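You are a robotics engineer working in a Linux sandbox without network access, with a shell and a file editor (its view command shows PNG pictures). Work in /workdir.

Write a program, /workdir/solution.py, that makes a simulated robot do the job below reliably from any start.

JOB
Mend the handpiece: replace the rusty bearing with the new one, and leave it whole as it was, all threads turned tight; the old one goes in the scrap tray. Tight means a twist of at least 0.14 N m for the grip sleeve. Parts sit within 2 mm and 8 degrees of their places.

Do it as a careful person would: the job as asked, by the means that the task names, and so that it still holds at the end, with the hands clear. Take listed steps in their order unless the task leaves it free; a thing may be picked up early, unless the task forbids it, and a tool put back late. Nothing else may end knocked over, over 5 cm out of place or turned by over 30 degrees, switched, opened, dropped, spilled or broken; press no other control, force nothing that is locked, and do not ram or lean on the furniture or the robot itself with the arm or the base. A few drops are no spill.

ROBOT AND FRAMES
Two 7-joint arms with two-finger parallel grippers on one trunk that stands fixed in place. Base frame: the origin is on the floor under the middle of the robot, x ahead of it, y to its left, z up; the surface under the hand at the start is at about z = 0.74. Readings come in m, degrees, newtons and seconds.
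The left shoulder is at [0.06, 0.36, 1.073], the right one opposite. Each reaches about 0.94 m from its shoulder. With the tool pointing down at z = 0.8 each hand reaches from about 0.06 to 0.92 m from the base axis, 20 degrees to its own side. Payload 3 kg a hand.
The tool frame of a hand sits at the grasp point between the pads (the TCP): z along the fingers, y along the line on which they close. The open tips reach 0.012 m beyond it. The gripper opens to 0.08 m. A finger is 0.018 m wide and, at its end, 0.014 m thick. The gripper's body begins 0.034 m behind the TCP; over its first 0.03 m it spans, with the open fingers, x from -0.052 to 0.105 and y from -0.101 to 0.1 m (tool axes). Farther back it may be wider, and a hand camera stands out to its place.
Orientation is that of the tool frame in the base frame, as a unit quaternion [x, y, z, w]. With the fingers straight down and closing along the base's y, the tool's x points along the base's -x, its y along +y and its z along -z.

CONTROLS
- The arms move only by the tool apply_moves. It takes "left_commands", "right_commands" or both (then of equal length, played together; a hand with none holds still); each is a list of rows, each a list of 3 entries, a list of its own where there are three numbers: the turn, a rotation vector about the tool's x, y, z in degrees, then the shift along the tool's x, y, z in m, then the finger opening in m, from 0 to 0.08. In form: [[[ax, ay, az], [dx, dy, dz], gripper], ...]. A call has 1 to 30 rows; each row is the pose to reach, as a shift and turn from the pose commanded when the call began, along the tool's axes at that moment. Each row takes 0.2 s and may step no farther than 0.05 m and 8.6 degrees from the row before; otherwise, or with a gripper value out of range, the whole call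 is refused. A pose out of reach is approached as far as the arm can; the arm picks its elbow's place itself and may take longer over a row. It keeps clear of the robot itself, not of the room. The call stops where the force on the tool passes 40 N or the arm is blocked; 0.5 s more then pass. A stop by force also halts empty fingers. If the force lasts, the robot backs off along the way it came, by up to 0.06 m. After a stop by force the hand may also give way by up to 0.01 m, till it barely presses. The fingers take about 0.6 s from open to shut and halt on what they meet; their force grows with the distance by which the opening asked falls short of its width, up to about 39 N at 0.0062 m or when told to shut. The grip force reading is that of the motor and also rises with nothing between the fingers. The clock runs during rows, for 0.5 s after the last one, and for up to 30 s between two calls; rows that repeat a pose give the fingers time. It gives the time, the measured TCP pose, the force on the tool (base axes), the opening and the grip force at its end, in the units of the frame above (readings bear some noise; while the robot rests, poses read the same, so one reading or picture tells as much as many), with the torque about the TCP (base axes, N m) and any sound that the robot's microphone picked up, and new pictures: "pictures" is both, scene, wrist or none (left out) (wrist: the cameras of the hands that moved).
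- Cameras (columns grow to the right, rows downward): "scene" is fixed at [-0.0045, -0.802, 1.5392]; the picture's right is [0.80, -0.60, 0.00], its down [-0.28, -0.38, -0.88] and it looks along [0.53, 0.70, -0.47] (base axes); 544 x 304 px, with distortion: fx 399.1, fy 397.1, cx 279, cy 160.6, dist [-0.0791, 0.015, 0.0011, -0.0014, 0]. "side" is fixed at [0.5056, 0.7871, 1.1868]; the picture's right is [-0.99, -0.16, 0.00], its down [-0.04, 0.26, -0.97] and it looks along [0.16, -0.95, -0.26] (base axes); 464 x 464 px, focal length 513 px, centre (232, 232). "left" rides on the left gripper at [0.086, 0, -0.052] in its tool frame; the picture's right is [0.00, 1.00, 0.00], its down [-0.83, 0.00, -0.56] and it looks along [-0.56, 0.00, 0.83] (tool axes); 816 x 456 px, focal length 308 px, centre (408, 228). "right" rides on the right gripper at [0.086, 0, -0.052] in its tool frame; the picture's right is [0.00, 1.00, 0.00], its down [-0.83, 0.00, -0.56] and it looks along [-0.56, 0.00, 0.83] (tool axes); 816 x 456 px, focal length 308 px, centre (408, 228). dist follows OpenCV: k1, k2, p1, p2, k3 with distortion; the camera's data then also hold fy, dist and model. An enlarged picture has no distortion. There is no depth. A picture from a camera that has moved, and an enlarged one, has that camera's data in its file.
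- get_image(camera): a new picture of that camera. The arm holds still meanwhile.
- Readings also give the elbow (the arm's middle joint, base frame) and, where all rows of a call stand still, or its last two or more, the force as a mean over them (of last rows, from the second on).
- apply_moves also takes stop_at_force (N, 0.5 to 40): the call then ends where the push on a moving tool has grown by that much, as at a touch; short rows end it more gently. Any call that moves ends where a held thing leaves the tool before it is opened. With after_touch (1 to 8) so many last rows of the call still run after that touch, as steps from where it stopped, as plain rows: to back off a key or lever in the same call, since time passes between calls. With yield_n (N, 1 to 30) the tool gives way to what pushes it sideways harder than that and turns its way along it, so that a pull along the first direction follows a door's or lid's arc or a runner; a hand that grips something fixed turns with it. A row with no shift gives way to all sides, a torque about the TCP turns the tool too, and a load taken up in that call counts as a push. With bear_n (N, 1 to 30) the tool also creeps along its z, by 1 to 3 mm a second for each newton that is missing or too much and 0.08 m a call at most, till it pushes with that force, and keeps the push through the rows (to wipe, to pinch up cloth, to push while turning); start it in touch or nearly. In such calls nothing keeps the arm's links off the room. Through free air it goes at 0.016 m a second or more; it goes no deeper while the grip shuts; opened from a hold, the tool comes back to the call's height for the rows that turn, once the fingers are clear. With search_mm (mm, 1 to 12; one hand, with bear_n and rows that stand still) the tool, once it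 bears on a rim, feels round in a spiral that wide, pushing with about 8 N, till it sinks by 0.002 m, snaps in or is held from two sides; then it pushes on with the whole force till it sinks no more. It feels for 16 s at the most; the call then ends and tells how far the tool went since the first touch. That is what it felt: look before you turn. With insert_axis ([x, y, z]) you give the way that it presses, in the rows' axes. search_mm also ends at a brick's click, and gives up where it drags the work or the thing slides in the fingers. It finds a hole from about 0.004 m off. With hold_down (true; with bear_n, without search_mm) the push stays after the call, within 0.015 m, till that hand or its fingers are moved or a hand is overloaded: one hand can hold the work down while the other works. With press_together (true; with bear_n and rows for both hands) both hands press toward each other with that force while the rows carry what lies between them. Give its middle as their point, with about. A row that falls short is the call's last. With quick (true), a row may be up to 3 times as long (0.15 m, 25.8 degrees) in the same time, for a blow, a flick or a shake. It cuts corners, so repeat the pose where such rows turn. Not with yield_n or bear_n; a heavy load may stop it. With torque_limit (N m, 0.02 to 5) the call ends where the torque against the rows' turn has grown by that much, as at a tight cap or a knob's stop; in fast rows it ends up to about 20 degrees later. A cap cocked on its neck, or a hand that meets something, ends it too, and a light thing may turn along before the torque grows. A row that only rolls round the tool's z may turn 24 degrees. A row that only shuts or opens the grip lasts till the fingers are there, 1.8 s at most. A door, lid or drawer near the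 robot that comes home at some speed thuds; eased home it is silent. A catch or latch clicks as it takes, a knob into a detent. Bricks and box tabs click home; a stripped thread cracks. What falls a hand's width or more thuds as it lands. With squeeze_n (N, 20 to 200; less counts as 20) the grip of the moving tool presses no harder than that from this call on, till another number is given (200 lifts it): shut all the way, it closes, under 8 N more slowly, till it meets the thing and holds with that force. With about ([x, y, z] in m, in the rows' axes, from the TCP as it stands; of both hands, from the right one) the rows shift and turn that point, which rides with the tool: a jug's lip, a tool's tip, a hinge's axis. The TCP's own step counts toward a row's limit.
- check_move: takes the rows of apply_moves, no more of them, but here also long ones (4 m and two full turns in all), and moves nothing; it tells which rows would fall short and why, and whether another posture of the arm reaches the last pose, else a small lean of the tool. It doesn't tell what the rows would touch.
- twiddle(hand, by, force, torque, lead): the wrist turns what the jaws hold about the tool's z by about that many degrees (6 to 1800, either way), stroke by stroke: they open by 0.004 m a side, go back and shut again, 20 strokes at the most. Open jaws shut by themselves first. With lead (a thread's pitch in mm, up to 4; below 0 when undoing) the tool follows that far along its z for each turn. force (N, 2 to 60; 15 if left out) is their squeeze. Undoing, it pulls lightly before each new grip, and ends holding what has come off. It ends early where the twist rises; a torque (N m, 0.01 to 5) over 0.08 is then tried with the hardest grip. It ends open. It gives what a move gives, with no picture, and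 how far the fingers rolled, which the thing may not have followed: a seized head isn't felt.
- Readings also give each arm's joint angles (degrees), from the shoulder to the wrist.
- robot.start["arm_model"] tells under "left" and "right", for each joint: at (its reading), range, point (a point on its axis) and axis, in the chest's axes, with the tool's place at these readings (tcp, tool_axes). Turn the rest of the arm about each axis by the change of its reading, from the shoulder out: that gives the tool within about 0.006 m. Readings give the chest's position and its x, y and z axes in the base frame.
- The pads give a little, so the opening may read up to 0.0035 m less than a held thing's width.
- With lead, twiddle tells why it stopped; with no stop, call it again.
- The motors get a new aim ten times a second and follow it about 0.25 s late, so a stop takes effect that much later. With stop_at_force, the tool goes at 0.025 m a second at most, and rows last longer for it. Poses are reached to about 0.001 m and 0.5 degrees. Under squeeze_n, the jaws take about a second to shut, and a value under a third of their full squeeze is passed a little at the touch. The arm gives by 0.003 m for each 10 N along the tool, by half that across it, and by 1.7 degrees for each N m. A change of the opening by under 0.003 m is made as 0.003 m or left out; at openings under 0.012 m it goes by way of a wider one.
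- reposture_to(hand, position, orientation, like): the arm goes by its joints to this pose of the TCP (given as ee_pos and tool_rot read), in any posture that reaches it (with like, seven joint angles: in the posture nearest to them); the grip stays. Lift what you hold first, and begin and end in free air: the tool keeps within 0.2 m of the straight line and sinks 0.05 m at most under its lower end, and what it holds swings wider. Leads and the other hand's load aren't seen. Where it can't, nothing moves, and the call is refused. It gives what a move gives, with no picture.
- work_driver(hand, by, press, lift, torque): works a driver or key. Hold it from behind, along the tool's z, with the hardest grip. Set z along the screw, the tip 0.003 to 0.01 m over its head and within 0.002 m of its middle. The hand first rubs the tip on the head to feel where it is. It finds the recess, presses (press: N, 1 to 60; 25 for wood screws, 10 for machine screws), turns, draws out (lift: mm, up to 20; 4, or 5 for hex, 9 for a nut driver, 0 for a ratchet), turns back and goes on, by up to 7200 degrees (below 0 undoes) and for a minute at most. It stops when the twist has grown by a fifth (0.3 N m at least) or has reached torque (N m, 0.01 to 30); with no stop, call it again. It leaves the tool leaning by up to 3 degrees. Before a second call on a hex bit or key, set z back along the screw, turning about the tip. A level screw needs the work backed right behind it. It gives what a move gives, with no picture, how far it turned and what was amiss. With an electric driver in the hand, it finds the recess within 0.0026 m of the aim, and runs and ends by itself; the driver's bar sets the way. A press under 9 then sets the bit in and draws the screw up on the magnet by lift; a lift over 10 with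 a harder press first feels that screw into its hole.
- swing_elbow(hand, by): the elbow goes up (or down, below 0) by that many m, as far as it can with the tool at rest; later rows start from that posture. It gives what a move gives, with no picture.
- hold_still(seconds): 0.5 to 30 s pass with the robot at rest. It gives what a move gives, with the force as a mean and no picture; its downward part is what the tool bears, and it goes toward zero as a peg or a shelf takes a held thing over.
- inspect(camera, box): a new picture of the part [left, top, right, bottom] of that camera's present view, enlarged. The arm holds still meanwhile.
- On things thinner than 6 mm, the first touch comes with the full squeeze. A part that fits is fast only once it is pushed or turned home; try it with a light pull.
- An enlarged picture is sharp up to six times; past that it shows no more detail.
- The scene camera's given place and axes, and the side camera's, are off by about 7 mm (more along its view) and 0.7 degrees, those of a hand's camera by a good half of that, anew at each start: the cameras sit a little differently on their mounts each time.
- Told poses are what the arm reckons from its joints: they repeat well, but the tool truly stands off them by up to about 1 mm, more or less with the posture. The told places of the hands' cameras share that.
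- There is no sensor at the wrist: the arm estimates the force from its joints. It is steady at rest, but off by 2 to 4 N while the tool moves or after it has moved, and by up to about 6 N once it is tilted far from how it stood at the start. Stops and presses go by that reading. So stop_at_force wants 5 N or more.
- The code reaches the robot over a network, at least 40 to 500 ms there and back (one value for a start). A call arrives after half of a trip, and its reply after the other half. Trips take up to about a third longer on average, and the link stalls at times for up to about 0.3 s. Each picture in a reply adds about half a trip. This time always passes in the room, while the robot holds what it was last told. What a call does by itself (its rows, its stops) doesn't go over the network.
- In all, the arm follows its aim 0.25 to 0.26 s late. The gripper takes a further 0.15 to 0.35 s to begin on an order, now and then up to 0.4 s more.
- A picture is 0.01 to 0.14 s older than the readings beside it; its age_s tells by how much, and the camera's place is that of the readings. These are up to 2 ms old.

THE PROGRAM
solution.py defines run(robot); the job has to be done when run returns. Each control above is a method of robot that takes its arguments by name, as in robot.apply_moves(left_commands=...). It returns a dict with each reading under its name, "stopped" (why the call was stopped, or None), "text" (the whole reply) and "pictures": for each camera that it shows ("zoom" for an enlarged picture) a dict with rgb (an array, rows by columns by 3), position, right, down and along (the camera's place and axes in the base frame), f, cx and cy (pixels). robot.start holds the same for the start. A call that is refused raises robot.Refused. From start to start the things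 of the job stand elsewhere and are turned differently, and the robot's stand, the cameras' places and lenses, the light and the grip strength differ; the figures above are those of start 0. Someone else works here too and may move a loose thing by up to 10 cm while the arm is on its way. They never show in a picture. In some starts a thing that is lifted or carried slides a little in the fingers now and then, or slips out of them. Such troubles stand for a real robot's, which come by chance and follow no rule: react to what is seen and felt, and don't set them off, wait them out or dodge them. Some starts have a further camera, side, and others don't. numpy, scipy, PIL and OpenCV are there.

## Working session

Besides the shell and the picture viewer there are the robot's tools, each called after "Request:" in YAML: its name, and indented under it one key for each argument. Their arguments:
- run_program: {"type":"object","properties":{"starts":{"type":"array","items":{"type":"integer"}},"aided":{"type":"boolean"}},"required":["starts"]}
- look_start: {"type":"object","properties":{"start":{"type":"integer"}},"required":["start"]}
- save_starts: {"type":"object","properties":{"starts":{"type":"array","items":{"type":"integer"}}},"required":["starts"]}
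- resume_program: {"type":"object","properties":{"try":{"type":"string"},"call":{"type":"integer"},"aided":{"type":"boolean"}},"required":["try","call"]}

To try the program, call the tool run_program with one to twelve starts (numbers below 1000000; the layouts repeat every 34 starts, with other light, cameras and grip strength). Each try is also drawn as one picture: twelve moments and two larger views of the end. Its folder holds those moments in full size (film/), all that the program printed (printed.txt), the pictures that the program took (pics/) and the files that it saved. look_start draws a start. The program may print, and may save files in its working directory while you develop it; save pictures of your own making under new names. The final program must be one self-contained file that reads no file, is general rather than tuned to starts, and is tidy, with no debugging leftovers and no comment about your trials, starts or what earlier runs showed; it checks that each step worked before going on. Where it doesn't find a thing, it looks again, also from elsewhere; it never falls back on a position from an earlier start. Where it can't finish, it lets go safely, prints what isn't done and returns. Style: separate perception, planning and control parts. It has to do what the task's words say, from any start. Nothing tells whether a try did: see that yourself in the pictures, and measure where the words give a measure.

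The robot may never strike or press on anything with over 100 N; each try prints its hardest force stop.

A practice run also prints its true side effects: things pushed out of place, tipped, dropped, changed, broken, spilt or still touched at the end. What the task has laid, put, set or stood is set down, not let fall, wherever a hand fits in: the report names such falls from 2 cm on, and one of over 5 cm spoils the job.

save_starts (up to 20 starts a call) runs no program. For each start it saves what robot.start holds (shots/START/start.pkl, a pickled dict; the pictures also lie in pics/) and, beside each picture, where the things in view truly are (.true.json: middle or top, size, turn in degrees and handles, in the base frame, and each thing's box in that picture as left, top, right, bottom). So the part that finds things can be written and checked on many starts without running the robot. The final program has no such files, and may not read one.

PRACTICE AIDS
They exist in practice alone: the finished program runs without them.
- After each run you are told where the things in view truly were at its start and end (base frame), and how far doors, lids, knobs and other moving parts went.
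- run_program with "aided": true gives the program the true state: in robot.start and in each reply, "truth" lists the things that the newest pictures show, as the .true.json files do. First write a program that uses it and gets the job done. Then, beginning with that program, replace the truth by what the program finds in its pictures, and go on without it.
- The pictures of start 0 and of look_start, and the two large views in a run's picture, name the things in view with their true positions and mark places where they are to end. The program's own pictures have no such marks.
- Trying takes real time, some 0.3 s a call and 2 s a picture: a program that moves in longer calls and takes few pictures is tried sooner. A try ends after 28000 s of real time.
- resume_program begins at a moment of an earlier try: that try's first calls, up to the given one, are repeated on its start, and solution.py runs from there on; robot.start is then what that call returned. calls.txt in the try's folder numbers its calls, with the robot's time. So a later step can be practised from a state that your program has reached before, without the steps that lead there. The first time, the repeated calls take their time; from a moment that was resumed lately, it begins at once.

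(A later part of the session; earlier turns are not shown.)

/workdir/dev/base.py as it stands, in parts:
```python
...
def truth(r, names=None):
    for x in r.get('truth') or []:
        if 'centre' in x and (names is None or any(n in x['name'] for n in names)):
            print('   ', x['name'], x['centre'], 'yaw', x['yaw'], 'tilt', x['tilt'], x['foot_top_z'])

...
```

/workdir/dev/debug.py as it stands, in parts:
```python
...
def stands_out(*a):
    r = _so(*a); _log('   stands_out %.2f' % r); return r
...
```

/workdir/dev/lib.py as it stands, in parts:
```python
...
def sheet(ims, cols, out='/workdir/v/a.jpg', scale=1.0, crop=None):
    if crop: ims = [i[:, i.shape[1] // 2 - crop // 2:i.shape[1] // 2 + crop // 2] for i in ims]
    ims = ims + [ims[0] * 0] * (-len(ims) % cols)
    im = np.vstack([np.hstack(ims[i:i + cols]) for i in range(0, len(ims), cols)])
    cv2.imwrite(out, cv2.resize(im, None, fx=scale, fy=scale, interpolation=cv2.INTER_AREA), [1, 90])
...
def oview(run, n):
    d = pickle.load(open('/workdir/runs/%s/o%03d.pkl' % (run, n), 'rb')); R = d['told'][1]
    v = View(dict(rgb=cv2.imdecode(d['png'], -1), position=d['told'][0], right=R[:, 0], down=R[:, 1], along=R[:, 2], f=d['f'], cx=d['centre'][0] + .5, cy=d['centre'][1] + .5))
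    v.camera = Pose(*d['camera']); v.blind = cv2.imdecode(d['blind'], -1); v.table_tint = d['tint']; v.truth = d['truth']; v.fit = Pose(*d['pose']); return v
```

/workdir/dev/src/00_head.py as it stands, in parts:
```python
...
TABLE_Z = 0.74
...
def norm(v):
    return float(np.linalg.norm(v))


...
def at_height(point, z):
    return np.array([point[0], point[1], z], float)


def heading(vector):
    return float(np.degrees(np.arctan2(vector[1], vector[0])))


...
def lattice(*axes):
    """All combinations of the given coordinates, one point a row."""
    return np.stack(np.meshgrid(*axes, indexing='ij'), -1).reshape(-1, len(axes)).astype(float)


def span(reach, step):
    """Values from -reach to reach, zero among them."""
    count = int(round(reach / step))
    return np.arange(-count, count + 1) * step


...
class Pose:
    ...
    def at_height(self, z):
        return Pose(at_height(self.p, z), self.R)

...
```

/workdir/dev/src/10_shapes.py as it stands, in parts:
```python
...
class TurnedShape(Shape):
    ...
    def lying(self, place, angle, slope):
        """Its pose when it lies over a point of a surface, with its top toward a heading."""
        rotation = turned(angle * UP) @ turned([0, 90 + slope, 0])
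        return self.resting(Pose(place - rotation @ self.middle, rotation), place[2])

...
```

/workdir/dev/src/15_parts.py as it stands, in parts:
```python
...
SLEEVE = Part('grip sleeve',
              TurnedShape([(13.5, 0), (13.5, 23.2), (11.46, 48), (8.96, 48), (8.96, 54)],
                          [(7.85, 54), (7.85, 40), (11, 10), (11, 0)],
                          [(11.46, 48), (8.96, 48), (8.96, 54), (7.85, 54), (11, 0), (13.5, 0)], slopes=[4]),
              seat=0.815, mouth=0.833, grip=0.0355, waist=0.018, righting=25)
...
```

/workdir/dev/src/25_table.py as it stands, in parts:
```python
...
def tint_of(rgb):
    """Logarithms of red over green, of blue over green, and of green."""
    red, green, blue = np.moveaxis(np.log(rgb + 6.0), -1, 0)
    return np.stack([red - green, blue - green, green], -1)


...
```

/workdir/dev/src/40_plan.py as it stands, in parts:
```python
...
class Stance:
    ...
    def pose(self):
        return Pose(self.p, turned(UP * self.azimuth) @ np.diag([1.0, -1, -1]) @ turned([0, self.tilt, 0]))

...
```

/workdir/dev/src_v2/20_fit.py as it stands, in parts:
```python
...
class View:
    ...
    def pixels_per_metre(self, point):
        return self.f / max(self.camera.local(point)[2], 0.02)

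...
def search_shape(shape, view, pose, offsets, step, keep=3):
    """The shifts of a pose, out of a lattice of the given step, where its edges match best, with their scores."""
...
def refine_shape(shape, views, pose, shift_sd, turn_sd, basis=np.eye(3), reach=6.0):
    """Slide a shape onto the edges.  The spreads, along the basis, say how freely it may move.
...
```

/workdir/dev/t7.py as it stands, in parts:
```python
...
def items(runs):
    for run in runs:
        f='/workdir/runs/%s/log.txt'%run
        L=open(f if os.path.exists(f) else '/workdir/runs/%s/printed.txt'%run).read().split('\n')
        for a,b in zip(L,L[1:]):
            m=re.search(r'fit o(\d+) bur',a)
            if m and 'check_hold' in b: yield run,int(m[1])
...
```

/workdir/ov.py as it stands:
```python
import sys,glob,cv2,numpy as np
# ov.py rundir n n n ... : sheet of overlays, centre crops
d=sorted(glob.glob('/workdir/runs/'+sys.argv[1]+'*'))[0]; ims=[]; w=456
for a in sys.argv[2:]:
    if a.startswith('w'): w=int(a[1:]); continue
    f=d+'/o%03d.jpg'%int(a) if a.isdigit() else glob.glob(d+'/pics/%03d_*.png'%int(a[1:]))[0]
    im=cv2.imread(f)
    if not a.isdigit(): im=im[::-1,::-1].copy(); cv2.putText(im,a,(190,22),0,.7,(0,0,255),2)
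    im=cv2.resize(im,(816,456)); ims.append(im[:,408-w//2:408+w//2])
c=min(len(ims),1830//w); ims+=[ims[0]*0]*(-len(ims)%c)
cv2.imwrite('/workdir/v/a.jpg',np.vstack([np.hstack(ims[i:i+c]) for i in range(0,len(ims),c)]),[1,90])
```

```bash
cd /workdir; awk '{split($2,a,"c"); if (a[2]>=700 && a[2]<=841) print}' runs/036_start0/log.txt | cut -c1-190
```

```text
1346.2 c708     feel_down  True to 0.8624 p [0.6898 0.0697 0.8625] lag 0.1 w 0.0240
1346.2 c708    enter grip sleeve True
1346.2 c708  > drive grip sleeve
1349.5 c711     feel_down  False to 0.8494 p [0.6899 0.0697 0.8586] lag 5.2 w 0.0240
1414.9 c712     ! ['fingers rolled: 1110.0']
1441.0 c713     ! ['fingers rolled: 106.0', 'stopped: the twist at the wrist rose to the torque asked for']
1451.0 c718      fit o140 grip sleeve sup 0.74 seen 1.00 at [0.6896 0.0698 0.815 ] lean 0.2 err [-0.3 -0.1  0. ] tilt 0
1451.0 c718    is_home grip sleeve True off -0.5
1451.0 c718 > fit nose cone
1451.0 c718  > pick_up nose cone
1451.0 c719     choose_grasp nose cone az 162 tilt 0 p [0.6589 0.2224 0.754 ] skew 0 shift 0 off 0 hold -0 left room 23.7
1460.3 c725      fit o141 nose cone sup 0.91 seen 1.00 at [0.659  0.2229 0.74  ] lean 0.0 err [ 0.  -0.1  0.5] tilt 0
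1464.9 c727     grip  left p [0.6587 0.2233 0.7536] lag -0.4 w 0.0216 q7 -4 tilt 0
1466.2 c729       fit o142 nose cone sup 0.98 seen 0.69 at [0.659  0.2242 0.7657] lean 0.4 err [0.1 0.1 0.2] tilt 0
1466.2 c729     check_hold  foot [-0.   0.  13.3] tilt 0.1 w 0.0216
1469.3 c730    ! ['heard: thud', 'stopped in row 9 (left hand): the held thing left the tool; the commanded pose is now the measured one']
1469.3 c730  TROUBLE in fit : the left hand was stopped: stopped in row 9 (left hand): the held thing left the tool; the commanded pose is now the measured one
1469.3 c730 > recover nose cone
1469.3 c730  > release 
1473.0 c733  > find nose cone
1473.0 c733   > search nose cone
1476.8 c736       strays o143 ['[0.526 0.086] 30x9']
1480.6 c739        fit o144 nose cone sup 0.70 seen 1.00 at [0.5143 0.0781 0.7547] lean 112.0 err [-1.   1.3  0.7] tilt 112
1480.6 c739        fit o145 nose cone sup 0.42 seen 1.00 at [0.5207 0.0843 0.74  ] lean 0.0 err [-0.3 -3.7  4.5] tilt 112
1480.6 c739        stands_out 0.97
1486.0 c742        fit o146 nose cone sup 0.83 seen 1.00 at [0.5159 0.0784 0.7547] lean 111.9 err [0.6 1.6 0.7] tilt 112
1486.0 c742      identify nose cone True at [0.5258 0.0857 0.74  ]
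1486.0 c742 > fit nose cone
1486.0 c742  > pick_up nose cone
1486.0 c743     choose_grasp nose cone az 63 tilt -26 p [0.5197 0.0859 0.757 ] skew 0 shift 0 off 0 hold 86 left room 26.1
1492.5 c748      fit o147 nose cone sup 0.88 seen 1.00 at [0.5161 0.0785 0.7546] lean 111.2 err [0.8 1.7 0.7] tilt 112
1496.7 c750     grip  left p [0.5202 0.086  0.7574] lag 0.3 w 0.0216 q7 -124 tilt -26
1498.1 c752       fit o148 nose cone sup 0.64 seen 0.66 at [0.5169 0.0795 0.7788] lean 110.8 err [ 1.6  2.8 -0. ] tilt 112
1498.1 c753       fit o149 nose cone sup 0.75 seen 0.67 at [0.516  0.0771 0.7783] lean 111.2 err [ 0.8  0.3 -0.5] tilt 112
1498.1 c753     check_hold  foot [-7.  -0.1  7.2] tilt 85.5 w 0.0216
1498.1 c753  > set_down 
1498.1 c755     spot_on_table  az 232 tilt 48 p [0.6594 0.2226 0.7571]
1511.1 c759       fit o150 nose cone sup 0.75 seen 0.68 at [0.6589 0.2222 0.8305] lean 37.4 err [-0.2 -0.2  0.3] tilt 38
1511.1 c760       fit o151 nose cone sup 0.84 seen 0.67 at [0.6589 0.2223 0.831 ] lean 37.8 err [-0.2 -0.3  0.7] tilt 38
1511.1 c760     check_hold  foot [-6.8 -0.   7.1] tilt 85.7 w 0.0216
1519.1 c766     feel_down  False to 0.7553 p [0.6595 0.2227 0.7573] lag 2.4 w 0.0216
1523.6 c770      fit o152 nose cone sup 0.32 seen 1.00 at [0.6622 0.2278 0.74  ] lean 0.0 err [-2.8 -2.2  0.5] tilt 0
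1523.6 c770   TROUBLE in set_down : the nose cone does not rest where it should
1523.6 c770 > recover nose cone
1523.6 c770  > release 
1526.7 c771  > find nose cone
1526.7 c771   > search nose cone
1534.2 c774       strays o153 ['[0.665 0.231] 23x20']
1537.0 c777        fit o154 nose cone sup 0.52 seen 1.00 at [0.6582 0.2296 0.7514] lean 89.7 err [ 4.6  6.9 -1.5] tilt 0
1537.0 c777        fit o155 nose cone sup 0.87 seen 1.00 at [0.6651 0.2315 0.74  ] lean 0.0 err [0.1 1.5 0.5] tilt 0
1537.0 c777        stands_out 0.93
1542.5 c780        fit o156 nose cone sup 0.86 seen 1.00 at [0.6639 0.2304 0.74  ] lean 0.0 err [-1.1  0.4  0.5] tilt 0
1542.5 c780      identify nose cone True at [0.665 0.231 0.74 ]
1542.5 c780 > fit nose cone
1542.5 c780  > pick_up nose cone
1542.5 c781     choose_grasp nose cone az 103 tilt 0 p [0.6639 0.2304 0.754 ] skew 0 shift 0 off 0 hold -0 left room 28.0
1550.6 c786      fit o157 nose cone sup 0.91 seen 1.00 at [0.665  0.2309 0.74  ] lean 0.0 err [-0.   0.9  0.5] tilt 0
1554.8 c788     grip  left p [0.665  0.2306 0.7538] lag -0.1 w 0.0219 q7 -60 tilt 0
1556.2 c790       fit o158 nose cone sup 0.95 seen 0.74 at [0.6653 0.2305 0.7648] lean 0.3 err [0.2 0.5 0.3] tilt 0
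1556.2 c790     check_hold  foot [-0.  -0.  13.7] tilt 0.1 w 0.0219
1559.3 c791    ! ['heard: thud', 'stopped in row 11 (left hand): the held thing left the tool; the commanded pose is now the measured one']
1559.3 c791  TROUBLE in fit : the left hand was stopped: stopped in row 11 (left hand): the held thing left the tool; the commanded pose is now the measured one
1559.3 c791 > recover nose cone
1559.3 c791  > release 
1563.0 c794  > find nose cone
1563.0 c794   > search nose cone
1566.4 c797       strays o159 ['[0.685 0.171] 21x20']
1572.3 c800        fit o160 nose cone sup 0.43 seen 1.00 at [0.6798 0.1754 0.7514] lean 89.7 err [-0.8 -7.7 -1.5] tilt 0
1572.3 c800        fit o161 nose cone sup 0.89 seen 1.00 at [0.6836 0.1693 0.74  ] lean 0.0 err [-0.4 -0.7  0.5] tilt 0
1572.3 c800        stands_out 0.96
1577.9 c803        fit o162 nose cone sup 0.88 seen 1.00 at [0.6833 0.1707 0.74  ] lean 0.0 err [-0.7  0.7  0.5] tilt 0
1577.9 c803      identify nose cone True at [0.6846 0.1709 0.74  ]
1577.9 c803 > fit nose cone
1577.9 c803  > pick_up nose cone
1577.9 c804     choose_grasp nose cone az 128 tilt 0 p [0.6833 0.1707 0.754 ] skew 0 shift 0 off 0 hold -0 left room 18.3
1584.6 c809      fit o163 nose cone sup 0.90 seen 1.00 at [0.684  0.1705 0.74  ] lean 0.0 err [-0.   0.5  0.5] tilt 0
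1588.8 c811     grip  left p [0.684  0.1704 0.7544] lag 0.3 w 0.0215 q7 -30 tilt 0
1590.1 c813       fit o164 nose cone sup 0.96 seen 0.71 at [0.6846 0.1704 0.7644] lean 0.3 err [ 0.6 -0.6 -0.1] tilt 0
1590.1 c813     check_hold  foot [ 0.  -0.  14.4] tilt 0.0 w 0.0215
1593.5 c815      fit o165 nose cone sup 0.96 seen 0.70 at [0.6908 0.0697 0.9325] lean 0.2 err [-0.2 -0.2 -0. ] tilt 0
1593.5 c815    check_hold  foot [-0.  -0.  14.4] tilt 0.1 w 0.0215
1593.5 c815  > enter nose cone
1609.6 c828     feel_down  True to 0.8834 p [0.6904 0.0699 0.8838] lag -0.6 w 0.0215
1609.6 c828    enter nose cone True
1609.6 c828  > drive nose cone
1619.5 c837      ! ['heard: snap']
1619.5 c837     feel_down  True to 0.8724 p [0.69   0.0696 0.8774] lag 11.0 w 0.0215
1624.5 c841      fit o166 nose cone sup 0.94 seen 1.00 at [0.6897 0.0699 0.863 ] lean 0.4 err [-0.3 -0.2 -0.5] tilt 0
1624.5 c841    is_home nose cone True off 0.1
1624.5 c841 > fit bur
1624.5 c841  > pick_up bur
```

```bash
cd /workdir; awk '{split($2,a,"c"); if ((a[2]>=455 && a[2]<=530) || a[2]>=645) print}' runs/036_start6/log.txt | cut -c1-190
```

```text
 901.7 c456      fit o077 front bearing sup 0.73 seen 1.00 at [0.6893 0.0695 0.8552] lean 1.0 err [-0.6 -0.6  0.3] tilt 0
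 901.7 c456    is_home front bearing True off 0.1
 901.7 c456 > fit grip sleeve
 901.7 c456  > pick_up grip sleeve
 901.7 c457     choose_grasp grip sleeve az 157 tilt -24 p [0.5314 0.078  0.7592] skew 45 shift 6 off 0 hold -120 left room 1.8
 910.3 c463      fit o078 grip sleeve sup 0.60 seen 1.00 at [0.5296 0.0892 0.7567] lean 96.5 err [-2.5  0.3  0.7] tilt 96
 914.3 c465     grip  left p [0.529  0.0758 0.7593] lag -0.1 w 0.0253 q7 -66 tilt -24
 915.5 c466     check_hold  foot [10.   0.  -1.6] tilt -120.4 w 0.0253
 915.5 c466  > set_down 
 915.5 c468     spot_on_table  az 155 tilt -26 p [ 0.5214 -0.0288  0.7581]
 920.5 c470     check_hold  foot [10.   0.  -1.6] tilt -120.4 w 0.0253
 920.5 c471      strays o079 ['[ 0.619 -0.119] 67x23']
 926.7 c476     feel_down  False to 0.7566 p [ 0.5212 -0.0289  0.758 ] lag 2.1 w 0.0253
 931.3 c480      fit o080 grip sleeve sup 0.38 seen 1.00 at [ 0.5187 -0.0296  0.7552] lean 94.2 err [-9.9  4.1  0.2] tilt 96
 931.3 c480   TROUBLE in set_down : the grip sleeve does not rest where it should
 931.3 c480 > recover grip sleeve
 931.3 c480  > release 
 933.7 c481  > find grip sleeve
 933.7 c481   > search grip sleeve
 936.6 c484       strays o081 ['[ 0.533 -0.036] 23x18', '[ 0.608 -0.112] 35x22']
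 938.9 c487        fit o082 grip sleeve sup 0.72 seen 1.00 at [ 0.5268 -0.0317  0.7553] lean 94.4 err [-2.2  1.   0.2] tilt 96
 938.9 c487        fit o083 grip sleeve sup 0.53 seen 1.00 at [ 0.5303 -0.0332  0.74  ] lean 0.0 err [-22.7  11.8  14. ] tilt 96
 938.9 c487        stands_out 0.71
 944.6 c490        fit o084 grip sleeve sup 0.86 seen 1.00 at [ 0.5297 -0.0316  0.7559] lean 95.7 err [0.6 1.1 0.2] tilt 96
 944.6 c490      identify grip sleeve True at [ 0.5329 -0.0364  0.74  ]
 944.6 c490 > fit grip sleeve
 944.6 c490  > pick_up grip sleeve
 944.6 c491     choose_grasp grip sleeve az -27 tilt -26 p [ 0.5477 -0.0408  0.7591] skew 0 shift 0 off 0 hold 70 left room 8.6
 954.5 c497      fit o085 grip sleeve sup 0.75 seen 1.00 at [ 0.5296 -0.0345  0.756 ] lean 95.2 err [ 0.6 -1.7  0.5] tilt 96
 958.5 c499     grip  left p [ 0.5477 -0.0434  0.7595] lag 0.5 w 0.0256 q7 -183 tilt -26
 959.7 c501       fit o086 grip sleeve sup 0.58 seen 0.79 at [ 0.5306 -0.035   0.7811] lean 95.5 err [ 1.6 -2.2  1.5] tilt 95
 959.7 c502       fit o087 grip sleeve sup 0.83 seen 0.81 at [ 0.5297 -0.0346  0.7801] lean 95.0 err [ 0.7 -1.7  0.8] tilt 95
 959.7 c502     check_hold  foot [-16.1  -0.2  12.2] tilt 69.0 w 0.0256
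 959.7 c502  > set_down 
 959.7 c504     spot_on_table  az 105 tilt 50 p [ 0.5369 -0.035   0.7646]
 971.1 c508       fit o088 grip sleeve sup 0.81 seen 0.81 at [ 0.5363 -0.0364  0.8476] lean 18.8 err [-0.2 -0.   1.1] tilt 19
 971.1 c508     check_hold  foot [-16.1  -0.   12.3] tilt 68.9 w 0.0256
 977.3 c514     feel_down  False to 0.7631 p [ 0.5367 -0.0358  0.7653] lag 2.6 w 0.0256
 981.7 c518      fit o089 grip sleeve sup 0.74 seen 1.00 at [ 0.5371 -0.0356  0.74  ] lean 0.0 err [-0.9  0.4  0. ] tilt 0
 981.7 c518  > pick_up grip sleeve
 981.7 c519     choose_grasp grip sleeve az 135 tilt 0 p [ 0.5371 -0.0356  0.7755] skew 0 shift 0 off 0 hold -0 left room 46.0
 988.5 c522      strays o090 ['[ 0.619 -0.124] 65x24']
 988.5 c523     choose_grasp grip sleeve az 135 tilt 0 p [ 0.5371 -0.0356  0.7755] skew 0 shift 0 off 0 hold -0 left room 46.0
 989.9 c525      fit o091 grip sleeve sup 0.69 seen 1.00 at [ 0.5368 -0.0362  0.74  ] lean 0.0 err [-1.2 -0.2  0. ] tilt 0
 993.7 c527     grip  left p [ 0.5366 -0.0364  0.7754] lag -0.1 w 0.0253 q7 -38 tilt 0
 994.9 c529       fit o092 grip sleeve sup 0.80 seen 0.75 at [ 0.5367 -0.0364  0.7659] lean 0.3 err [-0.2 -0.5  0.9] tilt 0
 994.9 c529     check_hold  foot [ 0.1  0.1 34.7] tilt -0.1 w 0.0253
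1227.5 c645      fit o103 nose cone sup 0.94 seen 1.00 at [0.69   0.0688 0.8629] lean 0.8 err [ 0.2 -1.3 -0.6] tilt 0
1227.5 c645    is_home nose cone True off -1.1
1227.5 c645 > fit bur
1227.5 c645  > pick_up bur
1227.5 c646     choose_grasp bur az 150 tilt 28 p [0.5902 0.1966 0.755 ] skew 0 shift 0 off 0 hold -59 left room 22.3
1235.7 c652      fit o104 bur sup 0.76 seen 1.00 at [0.5559 0.2137 0.741 ] lean 86.7 err [-0.  -0.4  0.4] tilt 87
1239.5 c654     grip  left p [0.5894 0.1938 0.7554] lag 0.2 w 0.0045 q7 -13 tilt 28
1241.3 c656       fit o105 bur sup 0.70 seen 0.74 at [0.5559 0.2133 0.7666] lean 87.5 err [-0.  -0.9  0.7] tilt 87
1241.3 c656     check_hold  foot [27.8  0.2 30.5] tilt -59.0 w 0.0045
1246.9 c659      fit o106 bur sup 0.77 seen 0.73 at [0.6902 0.0684 0.9665] lean 0.5 err [ 0.3 -0.5  0.9] tilt 1
1246.9 c659    check_hold  foot [27.5 -0.1 30.3] tilt -59.0 w 0.0045
1246.9 c659  > enter bur
1248.3 c660     ! ['left hand out of reach, approached as far as the arm can: row 3 (row 3: joint 6 at its end (1 is at the shoulder); short by 0.004 m and 0.0 degrees)']
1249.3 c661     ! ['left hand out of reach, approached as far as the arm can: row 2 (row 2: joint 6 at its end (1 is at the shoulder); short by 0.004 m and 0.0 degrees)']
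1249.3 c661   TROUBLE in enter : the left hand cannot get to [0.68  0.075 0.935]
1249.3 c661 > recover bur
1250.5 c663      fit o107 bur sup 0.72 seen 0.74 at [0.6897 0.0693 0.9668] lean 0.8 err [-0.  -0.9  3.1] tilt 0
1250.5 c663    check_hold  foot [26.2 -0.1 29.5] tilt -59.0 w 0.0045
1250.5 c663 > fit bur
1250.5 c664    check: left hand would fall short: row 3 (row 3: joint 6 at its end (1 is at the shoulder); short by 0.046 m and 0.0 degrees; another pos
1250.5 c665    check: left hand would fall short: row 4 (row 4: joint 6 at its end (1 is at the shoulder); short by 0.046 m and 0.0 degrees; another pos
1252.4 c668      fit o108 bur sup 0.70 seen 0.73 at [0.6899 0.0681 0.9663] lean 0.3 err [ 0.  -0.8  0.7] tilt 1
1252.4 c668    check_hold  foot [27.7 -0.2 30.4] tilt -59.0 w 0.0045
1252.4 c668  > enter bur
1269.0 c683     feel_down  True to 0.9164 p [0.6807 0.0769 0.9157] lag 0.3 w 0.0045
1269.0 c683    enter bur True
1269.0 c683  > drive bur
1275.7 c690      ! ['left hand out of reach, approached as far as the arm can: row 1 (row 1: joint 6 at its end (1 is at the shoulder); short by 0.003 m and 0.0 degrees)']
1276.6 c691      ! ['heard: snap']
1276.6 c691     feel_down  True to 0.9024 p [0.6811 0.077  0.9083] lag 1.3 w 0.0045
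1284.6 c696      fit o109 bur sup 0.75 seen 1.00 at [0.6895 0.0694 0.8683] lean 0.7 err [-0.6 -0.9  0.7] tilt 0
1284.6 c696    is_home bur True off -0.2
1284.6 c696 > check_scrapped rusty bearing
1288.2 c700     fit o110 rusty bearing sup 0.82 seen 1.00 at [ 0.682  -0.1791  0.744 ] lean 0.0 err [-2.  -0.1  0.5] tilt 0
1288.2 c700  > scrap rusty bearing
1288.2 c700 > release 
1295.9 c703 END
```

```bash
cd /workdir; awk '{split($2,a,"c"); if (a[2]<=640) print}' runs/036_start0/log.txt | grep "grip sleeve\|strays" | grep -v ">" | cut -c1-175 | head -70; cat dev/lib.py | head -60
```

```text
  38.5 c24      strays o006 ['[ 0.601 -0.032] 18x16']
 111.0 c72       strays o013 ['[0.578 0.119] 8x7']
 171.2 c112      fit o022 grip sleeve sup 0.73 seen 1.00 at [0.6896 0.0703 0.8155] lean 0.3 err [-0.3  0.1  0.5] tilt 0
 286.2 c119       fit o023 grip sleeve sup 0.75 seen 0.77 at [0.6896 0.0688 0.8933] lean 0.4 err [ 0.8 -1.   0.3] tilt 0
 291.1 c121  TEST DROP ('set_down', 'grip sleeve', 0.88, array([-0.14, -0.  ,  0.  ]), -45)
 307.6 c129    TROUBLE in check_hold : the grip sleeve is no longer in the fingers
 313.9 c134       strays o024 ['[0.562 0.019] 62x28']
 316.8 c137        fit o025 grip sleeve sup 0.53 seen 1.00 at [ 0.5553 -0.0032  0.755 ] lean 93.8 err [-0.3  2.7  0.2] tilt 96
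 316.8 c137        fit o026 grip sleeve sup 0.46 seen 1.00 at [0.554  0.0382 0.74  ] lean 0.0 err [-1.  17.2 14. ] tilt 96
 322.7 c140        fit o027 grip sleeve sup 0.40 seen 1.00 at [ 0.5524 -0.0036  0.755 ] lean 93.8 err [-3.   2.3  0.2] tilt 96
 322.7 c140      identify grip sleeve False at [0.5623 0.0193 0.74  ]
 344.8 c152       strays o028 ['[0.556 0.021] 60x30']
 352.1 c155        fit o029 grip sleeve sup 0.51 seen 1.00 at [ 0.5602 -0.0033  0.7549] lean 93.7 err [4.4 2.6 0.2] tilt 96
 352.1 c155        fit o030 grip sleeve sup 0.46 seen 1.00 at [0.5522 0.0391 0.74  ] lean 0.0 err [-2.8 18.1 14. ] tilt 96
 358.3 c158        fit o031 grip sleeve sup 0.40 seen 1.00 at [ 0.5665 -0.0034  0.7552] lean 94.2 err [10.8  2.6  0.2] tilt 96
 358.3 c158      identify grip sleeve False at [0.5555 0.021  0.74  ]
 364.7 c161        fit o032 grip sleeve sup 0.48 seen 1.00 at [0.658  0.0637 0.7602] lean 94.3 err [103.7  15.8   5.2] tilt 96
 364.7 c161        fit o033 grip sleeve sup 0.30 seen 1.00 at [0.6607 0.0569 0.745 ] lean 0.0 err [105.7  35.9  19. ] tilt 96
 364.7 c161      identify grip sleeve False at [0.6561 0.0551 0.745 ]
 369.6 c164        fit o034 grip sleeve sup 0.42 seen 1.00 at [0.6564 0.066  0.7603] lean 94.5 err [103.   18.1   5.2] tilt 96
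 369.6 c164        fit o035 grip sleeve sup 0.23 seen 1.00 at [0.6611 0.0281 0.745 ] lean 0.0 err [106.1   7.1  19. ] tilt 96
 369.6 c164      identify grip sleeve False at [0.6561 0.0258 0.745 ]
 375.8 c167        fit o036 grip sleeve sup 0.49 seen 1.00 at [0.6582 0.0758 0.7602] lean 94.1 err [103.2  81.7   5.2] tilt 96
 375.8 c167        fit o037 grip sleeve sup 0.30 seen 1.00 at [0.6668 0.0841 0.745 ] lean 0.0 err [111.8  63.1  19. ] tilt 96
 375.8 c167      identify grip sleeve False at [0.6561 0.0845 0.745 ]
 380.7 c170        fit o038 grip sleeve sup 0.50 seen 1.00 at [0.6587 0.0731 0.7604] lean 94.8 err [103.9  79.    5.2] tilt 96
 380.7 c170        fit o039 grip sleeve sup 0.28 seen 1.00 at [0.646  0.1129 0.745 ] lean 0.0 err [91.  91.9 19. ] tilt 96
 380.7 c170      identify grip sleeve False at [0.6561 0.1138 0.745 ]
 387.4 c173        fit o040 grip sleeve sup 0.43 seen 1.00 at [0.6752 0.0896 0.8011] lean 93.9 err [119.2  41.6  46.2] tilt 96
 387.4 c173        fit o041 grip sleeve sup 0.43 seen 1.00 at [0.6815 0.0616 0.786 ] lean 0.0 err [126.5  40.6  60. ] tilt 96
 393.8 c176        fit o042 grip sleeve sup 0.35 seen 1.00 at [0.6861 0.0697 0.786 ] lean 0.0 err [131.1  48.7  60. ] tilt 96
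 393.8 c176      identify grip sleeve False at [0.6677 0.0474 0.786 ]
 397.5 c179        fit o043 grip sleeve sup 0.45 seen 1.00 at [0.6735 0.0912 0.801 ] lean 93.8 err [117.3  43.3  46.2] tilt 96
 397.5 c179        fit o044 grip sleeve sup 0.46 seen 1.00 at [0.679  0.0699 0.786 ] lean 0.0 err [124.   48.9  60. ] tilt 96
 403.5 c182        fit o045 grip sleeve sup 0.40 seen 1.00 at [0.6863 0.0781 0.786 ] lean 0.0 err [131.3  57.1  60. ] tilt 96
 403.5 c182      identify grip sleeve False at [0.6677 0.0698 0.786 ]
 410.1 c185        fit o046 grip sleeve sup 0.44 seen 1.00 at [0.6976 0.0252 0.7599] lean 93.7 err [115.7   3.1   5.2] tilt 96
 410.1 c185        fit o047 grip sleeve sup 0.25 seen 1.00 at [0.6758 0.028  0.745 ] lean 0.0 err [120.8   7.   19. ] tilt 96
 410.1 c185      identify grip sleeve False at [0.6788 0.0258 0.745 ]
 417.6 c188        fit o048 grip sleeve sup 0.48 seen 1.00 at [0.6768 0.0516 0.8011] lean 94.1 err [120.2  57.5  46.2] tilt 96
 417.6 c188        fit o049 grip sleeve sup 0.44 seen 1.00 at [0.6845 0.0773 0.786 ] lean 0.0 err [129.5  56.3  60. ] tilt 96
 423.0 c191        fit o050 grip sleeve sup 0.48 seen 1.00 at [0.6726 0.0529 0.8012] lean 94.3 err [116.1  58.8  46.2] tilt 96
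 423.0 c191      identify grip sleeve True at [0.6677 0.0922 0.786 ]
 467.1 c209      strays o054 ['[0.566 0.032] 46x27']
 528.2 c249       strays o059 ['[0.562 0.019] 63x28']
 551.7 c264       strays o062 ['[0.556 0.02 ] 58x30', '[0.604 0.283] 14x8']
 610.6 c297       strays o070 ['[0.563 0.02 ] 63x26']
 634.2 c312       strays o073 ['[0.556 0.021] 59x28', '[0.361 0.171] 23x18']
 775.5 c368      strays o084 ['[0.562 0.017] 48x26', '[0.568 0.049] 36x18']
 797.1 c383      strays o088 ['[0.556 0.036] 40x27']
 805.4 c389      strays o090 ['[0.552 0.036] 32x21']
 823.1 c403      strays o092 ['[0.569 0.032] 52x22']
1124.0 c552     choose_grasp grip sleeve None
1124.0 c552   TROUBLE in pick_up : the grip sleeve cannot be got at
1130.2 c556      fit o111 grip sleeve sup 0.38 seen 1.00 at [0.6893 0.071  0.8111] lean 1.7 err [134.7  49.2  85.1] tilt 96
1134.1 c559      fit o112 grip sleeve sup 0.42 seen 1.00 at [0.6892 0.0697 0.8102] lean 1.1 err [134.7  48.8  84.2] tilt 96
1139.0 c562      fit o113 grip sleeve sup 0.40 seen 1.00 at [0.6907 0.0698 0.8136] lean 0.4 err [135.5  48.8  87.6] tilt 96
1144.8 c565       strays o114 ['[0.555 0.045] 28x12']
1149.7 c568        fit o115 grip sleeve sup 0.49 seen 1.00 at [0.5599 0.001  0.755 ] lean 93.8 err [4.6 7.  0.2] tilt 96
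1149.7 c568        fit o116 grip sleeve sup 0.46 seen 1.00 at [0.5523 0.0341 0.74  ] lean 0.0 err [-2.7 13.1 14. ] tilt 96
1155.8 c571        fit o117 grip sleeve sup 0.40 seen 1.00 at [ 0.5663 -0.0031  0.7549] lean 93.6 err [11.4  2.9  0.2] tilt 96
1155.8 c571      identify grip sleeve False at [0.5552 0.0447 0.74  ]
1178.1 c583       strays o118 ['[0.559 0.039] 15x5', '[0.556 0.018] 59x28']
1185.4 c586        fit o119 grip sleeve sup 0.55 seen 1.00 at [ 0.5628 -0.0004  0.7551] lean 94.0 err [-0.4  4.2  0.2] tilt 96
1185.4 c586        fit o120 grip sleeve sup 0.44 seen 1.00 at [0.5537 0.0407 0.74  ] lean 0.0 err [-1.3 19.7 14. ] tilt 96
1191.6 c589        fit o121 grip sleeve sup 0.48 seen 1.00 at [ 0.5658 -0.0007  0.755 ] lean 93.7 err [2.6 3.9 0.2] tilt 96
1191.6 c589      identify grip sleeve True at [0.5586 0.0386 0.74  ]
1191.6 c590     choose_grasp grip sleeve az 108 tilt -26 p [0.5596 0.0186 0.7585] skew 0 shift 0 off 0 hold 68 left room 8.4
1199.5 c595      fit o122 grip sleeve sup 0.30 seen 1.00 at [ 0.5665 -0.004   0.7553] lean 94.5 err [3.3 0.6 0.2] tilt 96
1199.5 c595   TROUBLE in pick_up : the grip sleeve does not rest where it should
import glob, json, pickle, os
_d = os.path.dirname(os.path.abspath(__file__))
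exec(compile(''.join(open(f).read() for f in sorted(glob.glob(_d + '/src/*.py'))), 'sol', 'exec'))
np.set_printoptions(precision=3, suppress=True, linewidth=170)
def load(name):
    j = json.load(open(name + '.json')); j['rgb'] = cv2.imread(name + '.png')[:, :, ::-1]; return j
def tru(j, name):
    for t in j.get('truth') or []:
        if t['name'].startswith(name) and 'centre' in t: return t
def overlay(view, items, label='', gamma=0.7, up=1):
    im = ((view.rgb / 255) ** gamma * 255).astype(np.uint8)[:, :, ::-1].copy()
    if up != 1: im = cv2.resize(im, None, fx=up, fy=up, interpolation=cv2.INTER_CUBIC)
    for shape, pose in items:
        _, px, _ = projected_outline(shape, pose, view)
        for (u, v), ok in zip((px + 0.5) * up - 0.5, view.shows(px)):
            if abs(u) < 5000 and abs(v) < 5000: cv2.circle(im, (int(round(u * 16)), int(round(v * 16))), 16, (0, 255, 255) if ok else (255, 0, 255), -1, cv2.LINE_AA, 4)
    im = im[::-1, ::-1].copy(); cv2.putText(im, label, (5, 18), 0, 0.6, (0, 0, 255), 2); return im
def sheet(ims, cols, out='/workdir/v/a.jpg', scale=1.0, crop=None):
    if crop: ims = [i[:, i.shape[1] // 2 - crop // 2:i.shape[1] // 2 + crop // 2] for i in ims]
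    ims = ims + [ims[0] * 0] * (-len(ims) % cols)
    im = np.vstack([np.hstack(ims[i:i + cols]) for i in range(0, len(ims), cols)])
    cv2.imwrite(out, cv2.resize(im, None, fx=scale, fy=scale, interpolation=cv2.INTER_AREA), [1, 90])
from scipy.spatial import cKDTree
def bundle(build, x0, sd, iters=8, radii=(6, 5, 4, 3, 2, 2, 1.5, 1.5)):
    """build(x) -> list of (view, mount, shape, pose). Gauss-Newton on edge matches."""
    x = np.array(x0, float); x0 = x.copy(); sd = np.array(sd, float)
    def outl(item):
        v, m, s, p = item; v.camera = v.told @ m; return projected_outline(s, p, v)[1:]
    for r in radii[:iters]:
        M = []
        for it in build(x):
            px, n = outl(it); ok = it[0].shows(px); px, n = px[ok], n[ok]
            g, w = match_edges(it[0], px, n, r); M.append((px, n, g, w))
        def res(x):
            o = []
            for it, (px, n, g, w) in zip(build(x), M):
                q, m = outl(it)
                k = cKDTree(np.c_[q, 6 * (m[:, 0]**2 - m[:, 1]**2), 12 * m[:, 0] * m[:, 1]]).query(np.c_[px, 6 * (n[:, 0]**2 - n[:, 1]**2), 12 * n[:, 0] * n[:, 1]])[1]
                mm = m[k] * np.sign((m[k] * n).sum(1))[:, None]
                o.append(((q[k] - px) * unit(n + mm)).sum(1))
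            return np.concatenate(o)
        g = np.concatenate([m[2] for m in M]); w = np.concatenate([m[3] for m in M])
        J = np.zeros((len(g), len(x)))
        for i in np.nonzero(sd)[0]:
            h = 0.02; d = np.eye(len(x))[i] * h; c = (res(x + d) - res(x - d)) / (2 * h); c[np.abs(c) > 60] = 0; J[:, i] = c * sd[i]
        st = np.zeros(len(x)); mv = (x - x0) / np.maximum(sd, 1e-9)
        for _ in range(4):
            t = 0.25 * w / (1 + ((g - J @ st) / (0.4 * r)) ** 2) ** 2
            st = np.linalg.solve(J.T @ (J * t[:, None]) + np.eye(len(x)), J.T @ (t * g) - mv)
        x = x + st * sd
    e = g - J @ st
    for it in build(x): outl(it)
    return x, np.mean(np.minimum(1.6 * w, 1) * np.exp(-0.5 * e ** 2)), np.median(np.abs(e))
def mount(x): return Pose(np.array(x[:3]) * MM, turned(x[3:6]))
def told_mount(st, side):
    s = pickle.load(open(f'/workdir/shots/{st}/start.pkl', 'rb'))
    return Pose(np.array(s[side + '_ee_pos']), Rotation.from_quat(s[side + '_tool_rot']).as_matrix()).inverse() @ View(s['pictures'][side]).told
_E = {}
def err_of(st, side):
    if (st, side) not in _E:
```

```bash
cd /workdir; python3 ov.py 036_start0 w540 24 25 27 31 50 121 && sed -n 60,90p dev/lib.py
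```

```text
    if (st, side) not in _E:
        s = pickle.load(open(f'/workdir/shots/{st}/start.pkl', 'rb')); v = View(s['pictures'][side])
        f = locate_shape(finger_shape(s[side + '_width']), v, [v.told @ CAMERA_MOUNT.inverse()], lattice(span(.008,.0007),span(.008,.0007),span(.011,.001)) @ v.told.R.T, .0007, [.003]*3, [.2]*3)
        _E[st, side] = CAMERA_MOUNT.inverse() @ f.pose.inverse() @ v.told
    return _E[st, side]
def dview(name):
    st = int(name.split('start')[1].split('/')[0]); j = load('/workdir/runs/' + name); side = 'right' if st % 34 in (1, 28) else 'left'
    v = View(j, err_of(st, side)); v.E = err_of(st, side); v.tool = v.told @ CAMERA_MOUNT.inverse(); v.j = j
    for b in FINGER_BLOCKS:
        for c in on_both_fingers(b, j['width']): v.cover(v.tool.place(c))
    return v
def oview(run, n):
    d = pickle.load(open('/workdir/runs/%s/o%03d.pkl' % (run, n), 'rb')); R = d['told'][1]
    v = View(dict(rgb=cv2.imdecode(d['png'], -1), position=d['told'][0], right=R[:, 0], down=R[:, 1], along=R[:, 2], f=d['f'], cx=d['centre'][0] + .5, cy=d['centre'][1] + .5))
    v.camera = Pose(*d['camera']); v.blind = cv2.imdecode(d['blind'], -1); v.table_tint = d['tint']; v.truth = d['truth']; v.fit = Pose(*d['pose']); return v
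```

View /workdir/v/a.jpg

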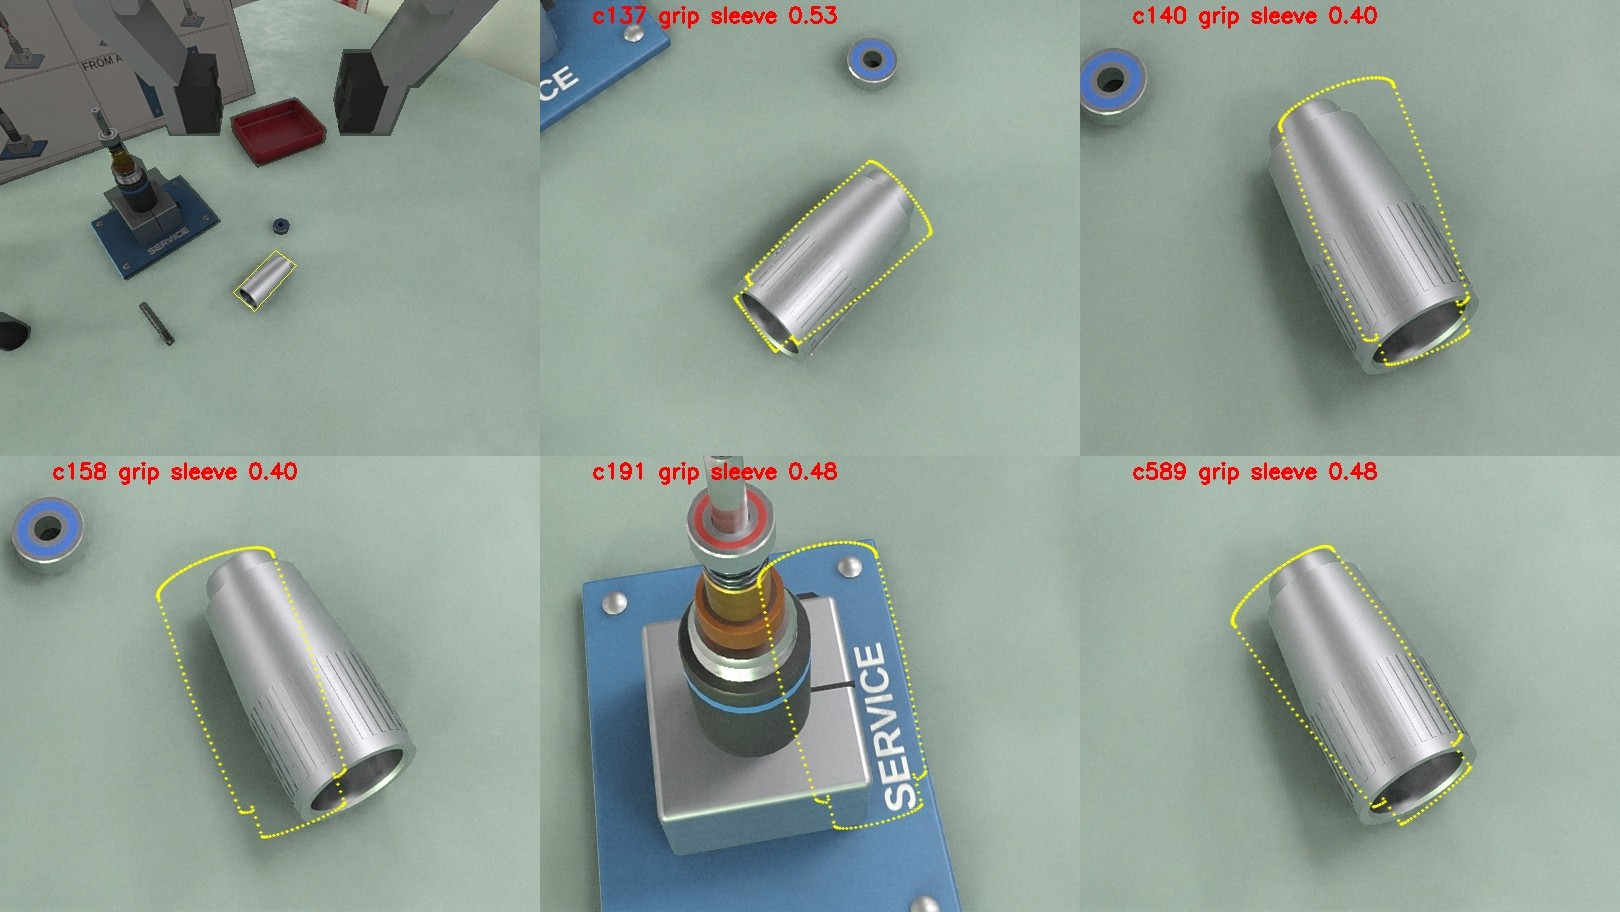

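```bash
cd /workdir/dev; cat > t10.py <<'EOF'
from lib import *
import time
for n, place in ((25,(0.5623,0.0193)), (29,(0.5555,0.021)), (115,(0.5552,0.0447)), (119,(0.5586,0.0386))):
    v = oview('036_start0', n); place = at_height(place, TABLE_Z); sh = SLEEVE.shape
    t = next(t for k, t in v.truth.items() if k.startswith('grip')); print(n, t['centre'], t.get('turn'), v.pixels_per_metre(place) * 1e-3)
    reach = 0.026; step = reach / 20
    offs = lattice(span(reach, step), span(reach, step), [0])
    res = []
    for a in np.linspace(0, 360, 67, endpoint=False):
        s, p = search_shape(sh, v, sh.lying(place, a, 4), offs, step, 1)[0]
        f = refine_shape(sh, [v], p, [0.003, 0.003, 0.0003], [3, 3, 6], reach=float(np.clip(1.2 * step * v.pixels_per_metre(place), 3, 14)))
        res.append((a, s, f.support, heading(f.pose.axis), norm(f.pose.place(sh.middle) - t['centre']) * 1e3, stands_out(sh, v, f.pose)))
    res = np.array(res)
    print(res[np.argsort(-res[:, 1])[:6]]); print(res[np.argsort(-res[:, 2])[:3]])
EOF
python3 t10.py
```

```text
25 [0.555, 0.021, 0.753] None 3.297231239918881
[[274.03    0.183   0.42  -86.29    7.199   0.602]
 [ 91.343   0.183   0.498  90.067   6.681   0.311]
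 [102.09    0.183   0.364 101.567   7.17    0.343]
 [107.463   0.181   0.461 107.468   5.456   0.704]
 [ 85.97    0.178   0.469  85.647   4.06    0.589]
 [279.403   0.172   0.408 -81.035   6.959   0.715]]
[[290.149   0.155   0.522 -70.336   1.117   0.654]
 [ 91.343   0.183   0.498  90.067   6.681   0.311]
 [118.209   0.16    0.488 116.643   3.604   0.3  ]]
29 [0.555, 0.021, 0.753] None 3.2983198505731726
[[ 91.343   0.196   0.507  91.618   5.177   0.648]
 [102.09    0.186   0.464 100.956   6.964   0.552]
 [279.403   0.183   0.463 -81.425   7.095   0.718]
 [274.03    0.181   0.437 -85.341   7.894   0.538]
 [107.463   0.175   0.46  107.859   5.13    0.674]
 [ 96.716   0.171   0.443  96.85    6.557   0.524]]
[[112.836   0.157   0.529 111.934   3.887   0.657]
 [ 91.343   0.196   0.507  91.618   5.177   0.648]
 [102.09    0.186   0.464 100.956   6.964   0.552]]
115 [0.555, 0.021, 0.753] None 3.6276235740292186
[[102.09    0.201   0.408 101.893   7.516   0.481]
 [ 96.716   0.187   0.358  97.351   6.881   0.542]
 [ 91.343   0.18    0.333  91.666  12.001   0.263]
 [ 85.97    0.167   0.404  86.091   5.689   0.31 ]
 [107.463   0.16    0.429 107.021   5.18    0.709]
 [279.403   0.157   0.396 -79.941   5.739   0.733]]
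[[284.776   0.148   0.503 -75.847   3.168   0.809]
 [263.284   0.11    0.476 -96.399   1.703   0.727]
 [112.836   0.134   0.46  111.811   4.267   0.677]]
119 [0.555, 0.021, 0.753] None 4.07062608798318
[[102.09    0.173   0.401 100.575   6.934   0.501]
 [ 91.343   0.169   0.376  90.751   2.323   0.768]
 [ 85.97    0.165   0.395  87.257   4.967   0.327]
 [ 96.716   0.159   0.339  97.454   8.565   0.273]
 [279.403   0.156   0.639 -81.421   1.111   0.859]
 [107.463   0.148   0.386 107.262   5.635   0.661]]
[[279.403   0.156   0.639 -81.421   1.111   0.859]
 [112.836   0.127   0.458 112.392   4.06    0.634]
 [118.209   0.128   0.453 119.273   3.912   0.152]]
```

```bash
cd /workdir/dev; cat > t11.py <<'EOF'
from lib import *
ims = []
for run, n in (('036_start0', 25), ('036_start0', 27), ('036_start0', 144), ('036_start6', 82), ('036_start6', 80), ('036_start0', 50)):
    v = oview(run, n); t = tint_of(cv2.GaussianBlur(v.rgb, (0, 0), 1.5)) - v.table_tint
    print(v.table_tint)
    g = np.clip(128 + 700 * (t[..., 0] + t[..., 1]) / 2, 0, 255).astype(np.uint8)
    ims.append(np.dstack([g] * 3)[::-1, ::-1].copy())
sheet(ims, 3, crop=540, scale=0.8)
EOF
python3 t11.py
```

```text
[-0.163 -0.113  4.805]
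[-0.163 -0.113  4.805]
[-0.163 -0.113  4.805]
[-0.13  -0.118  5.049]
[-0.13  -0.118  5.049]
[-0.163 -0.113  4.805]
```

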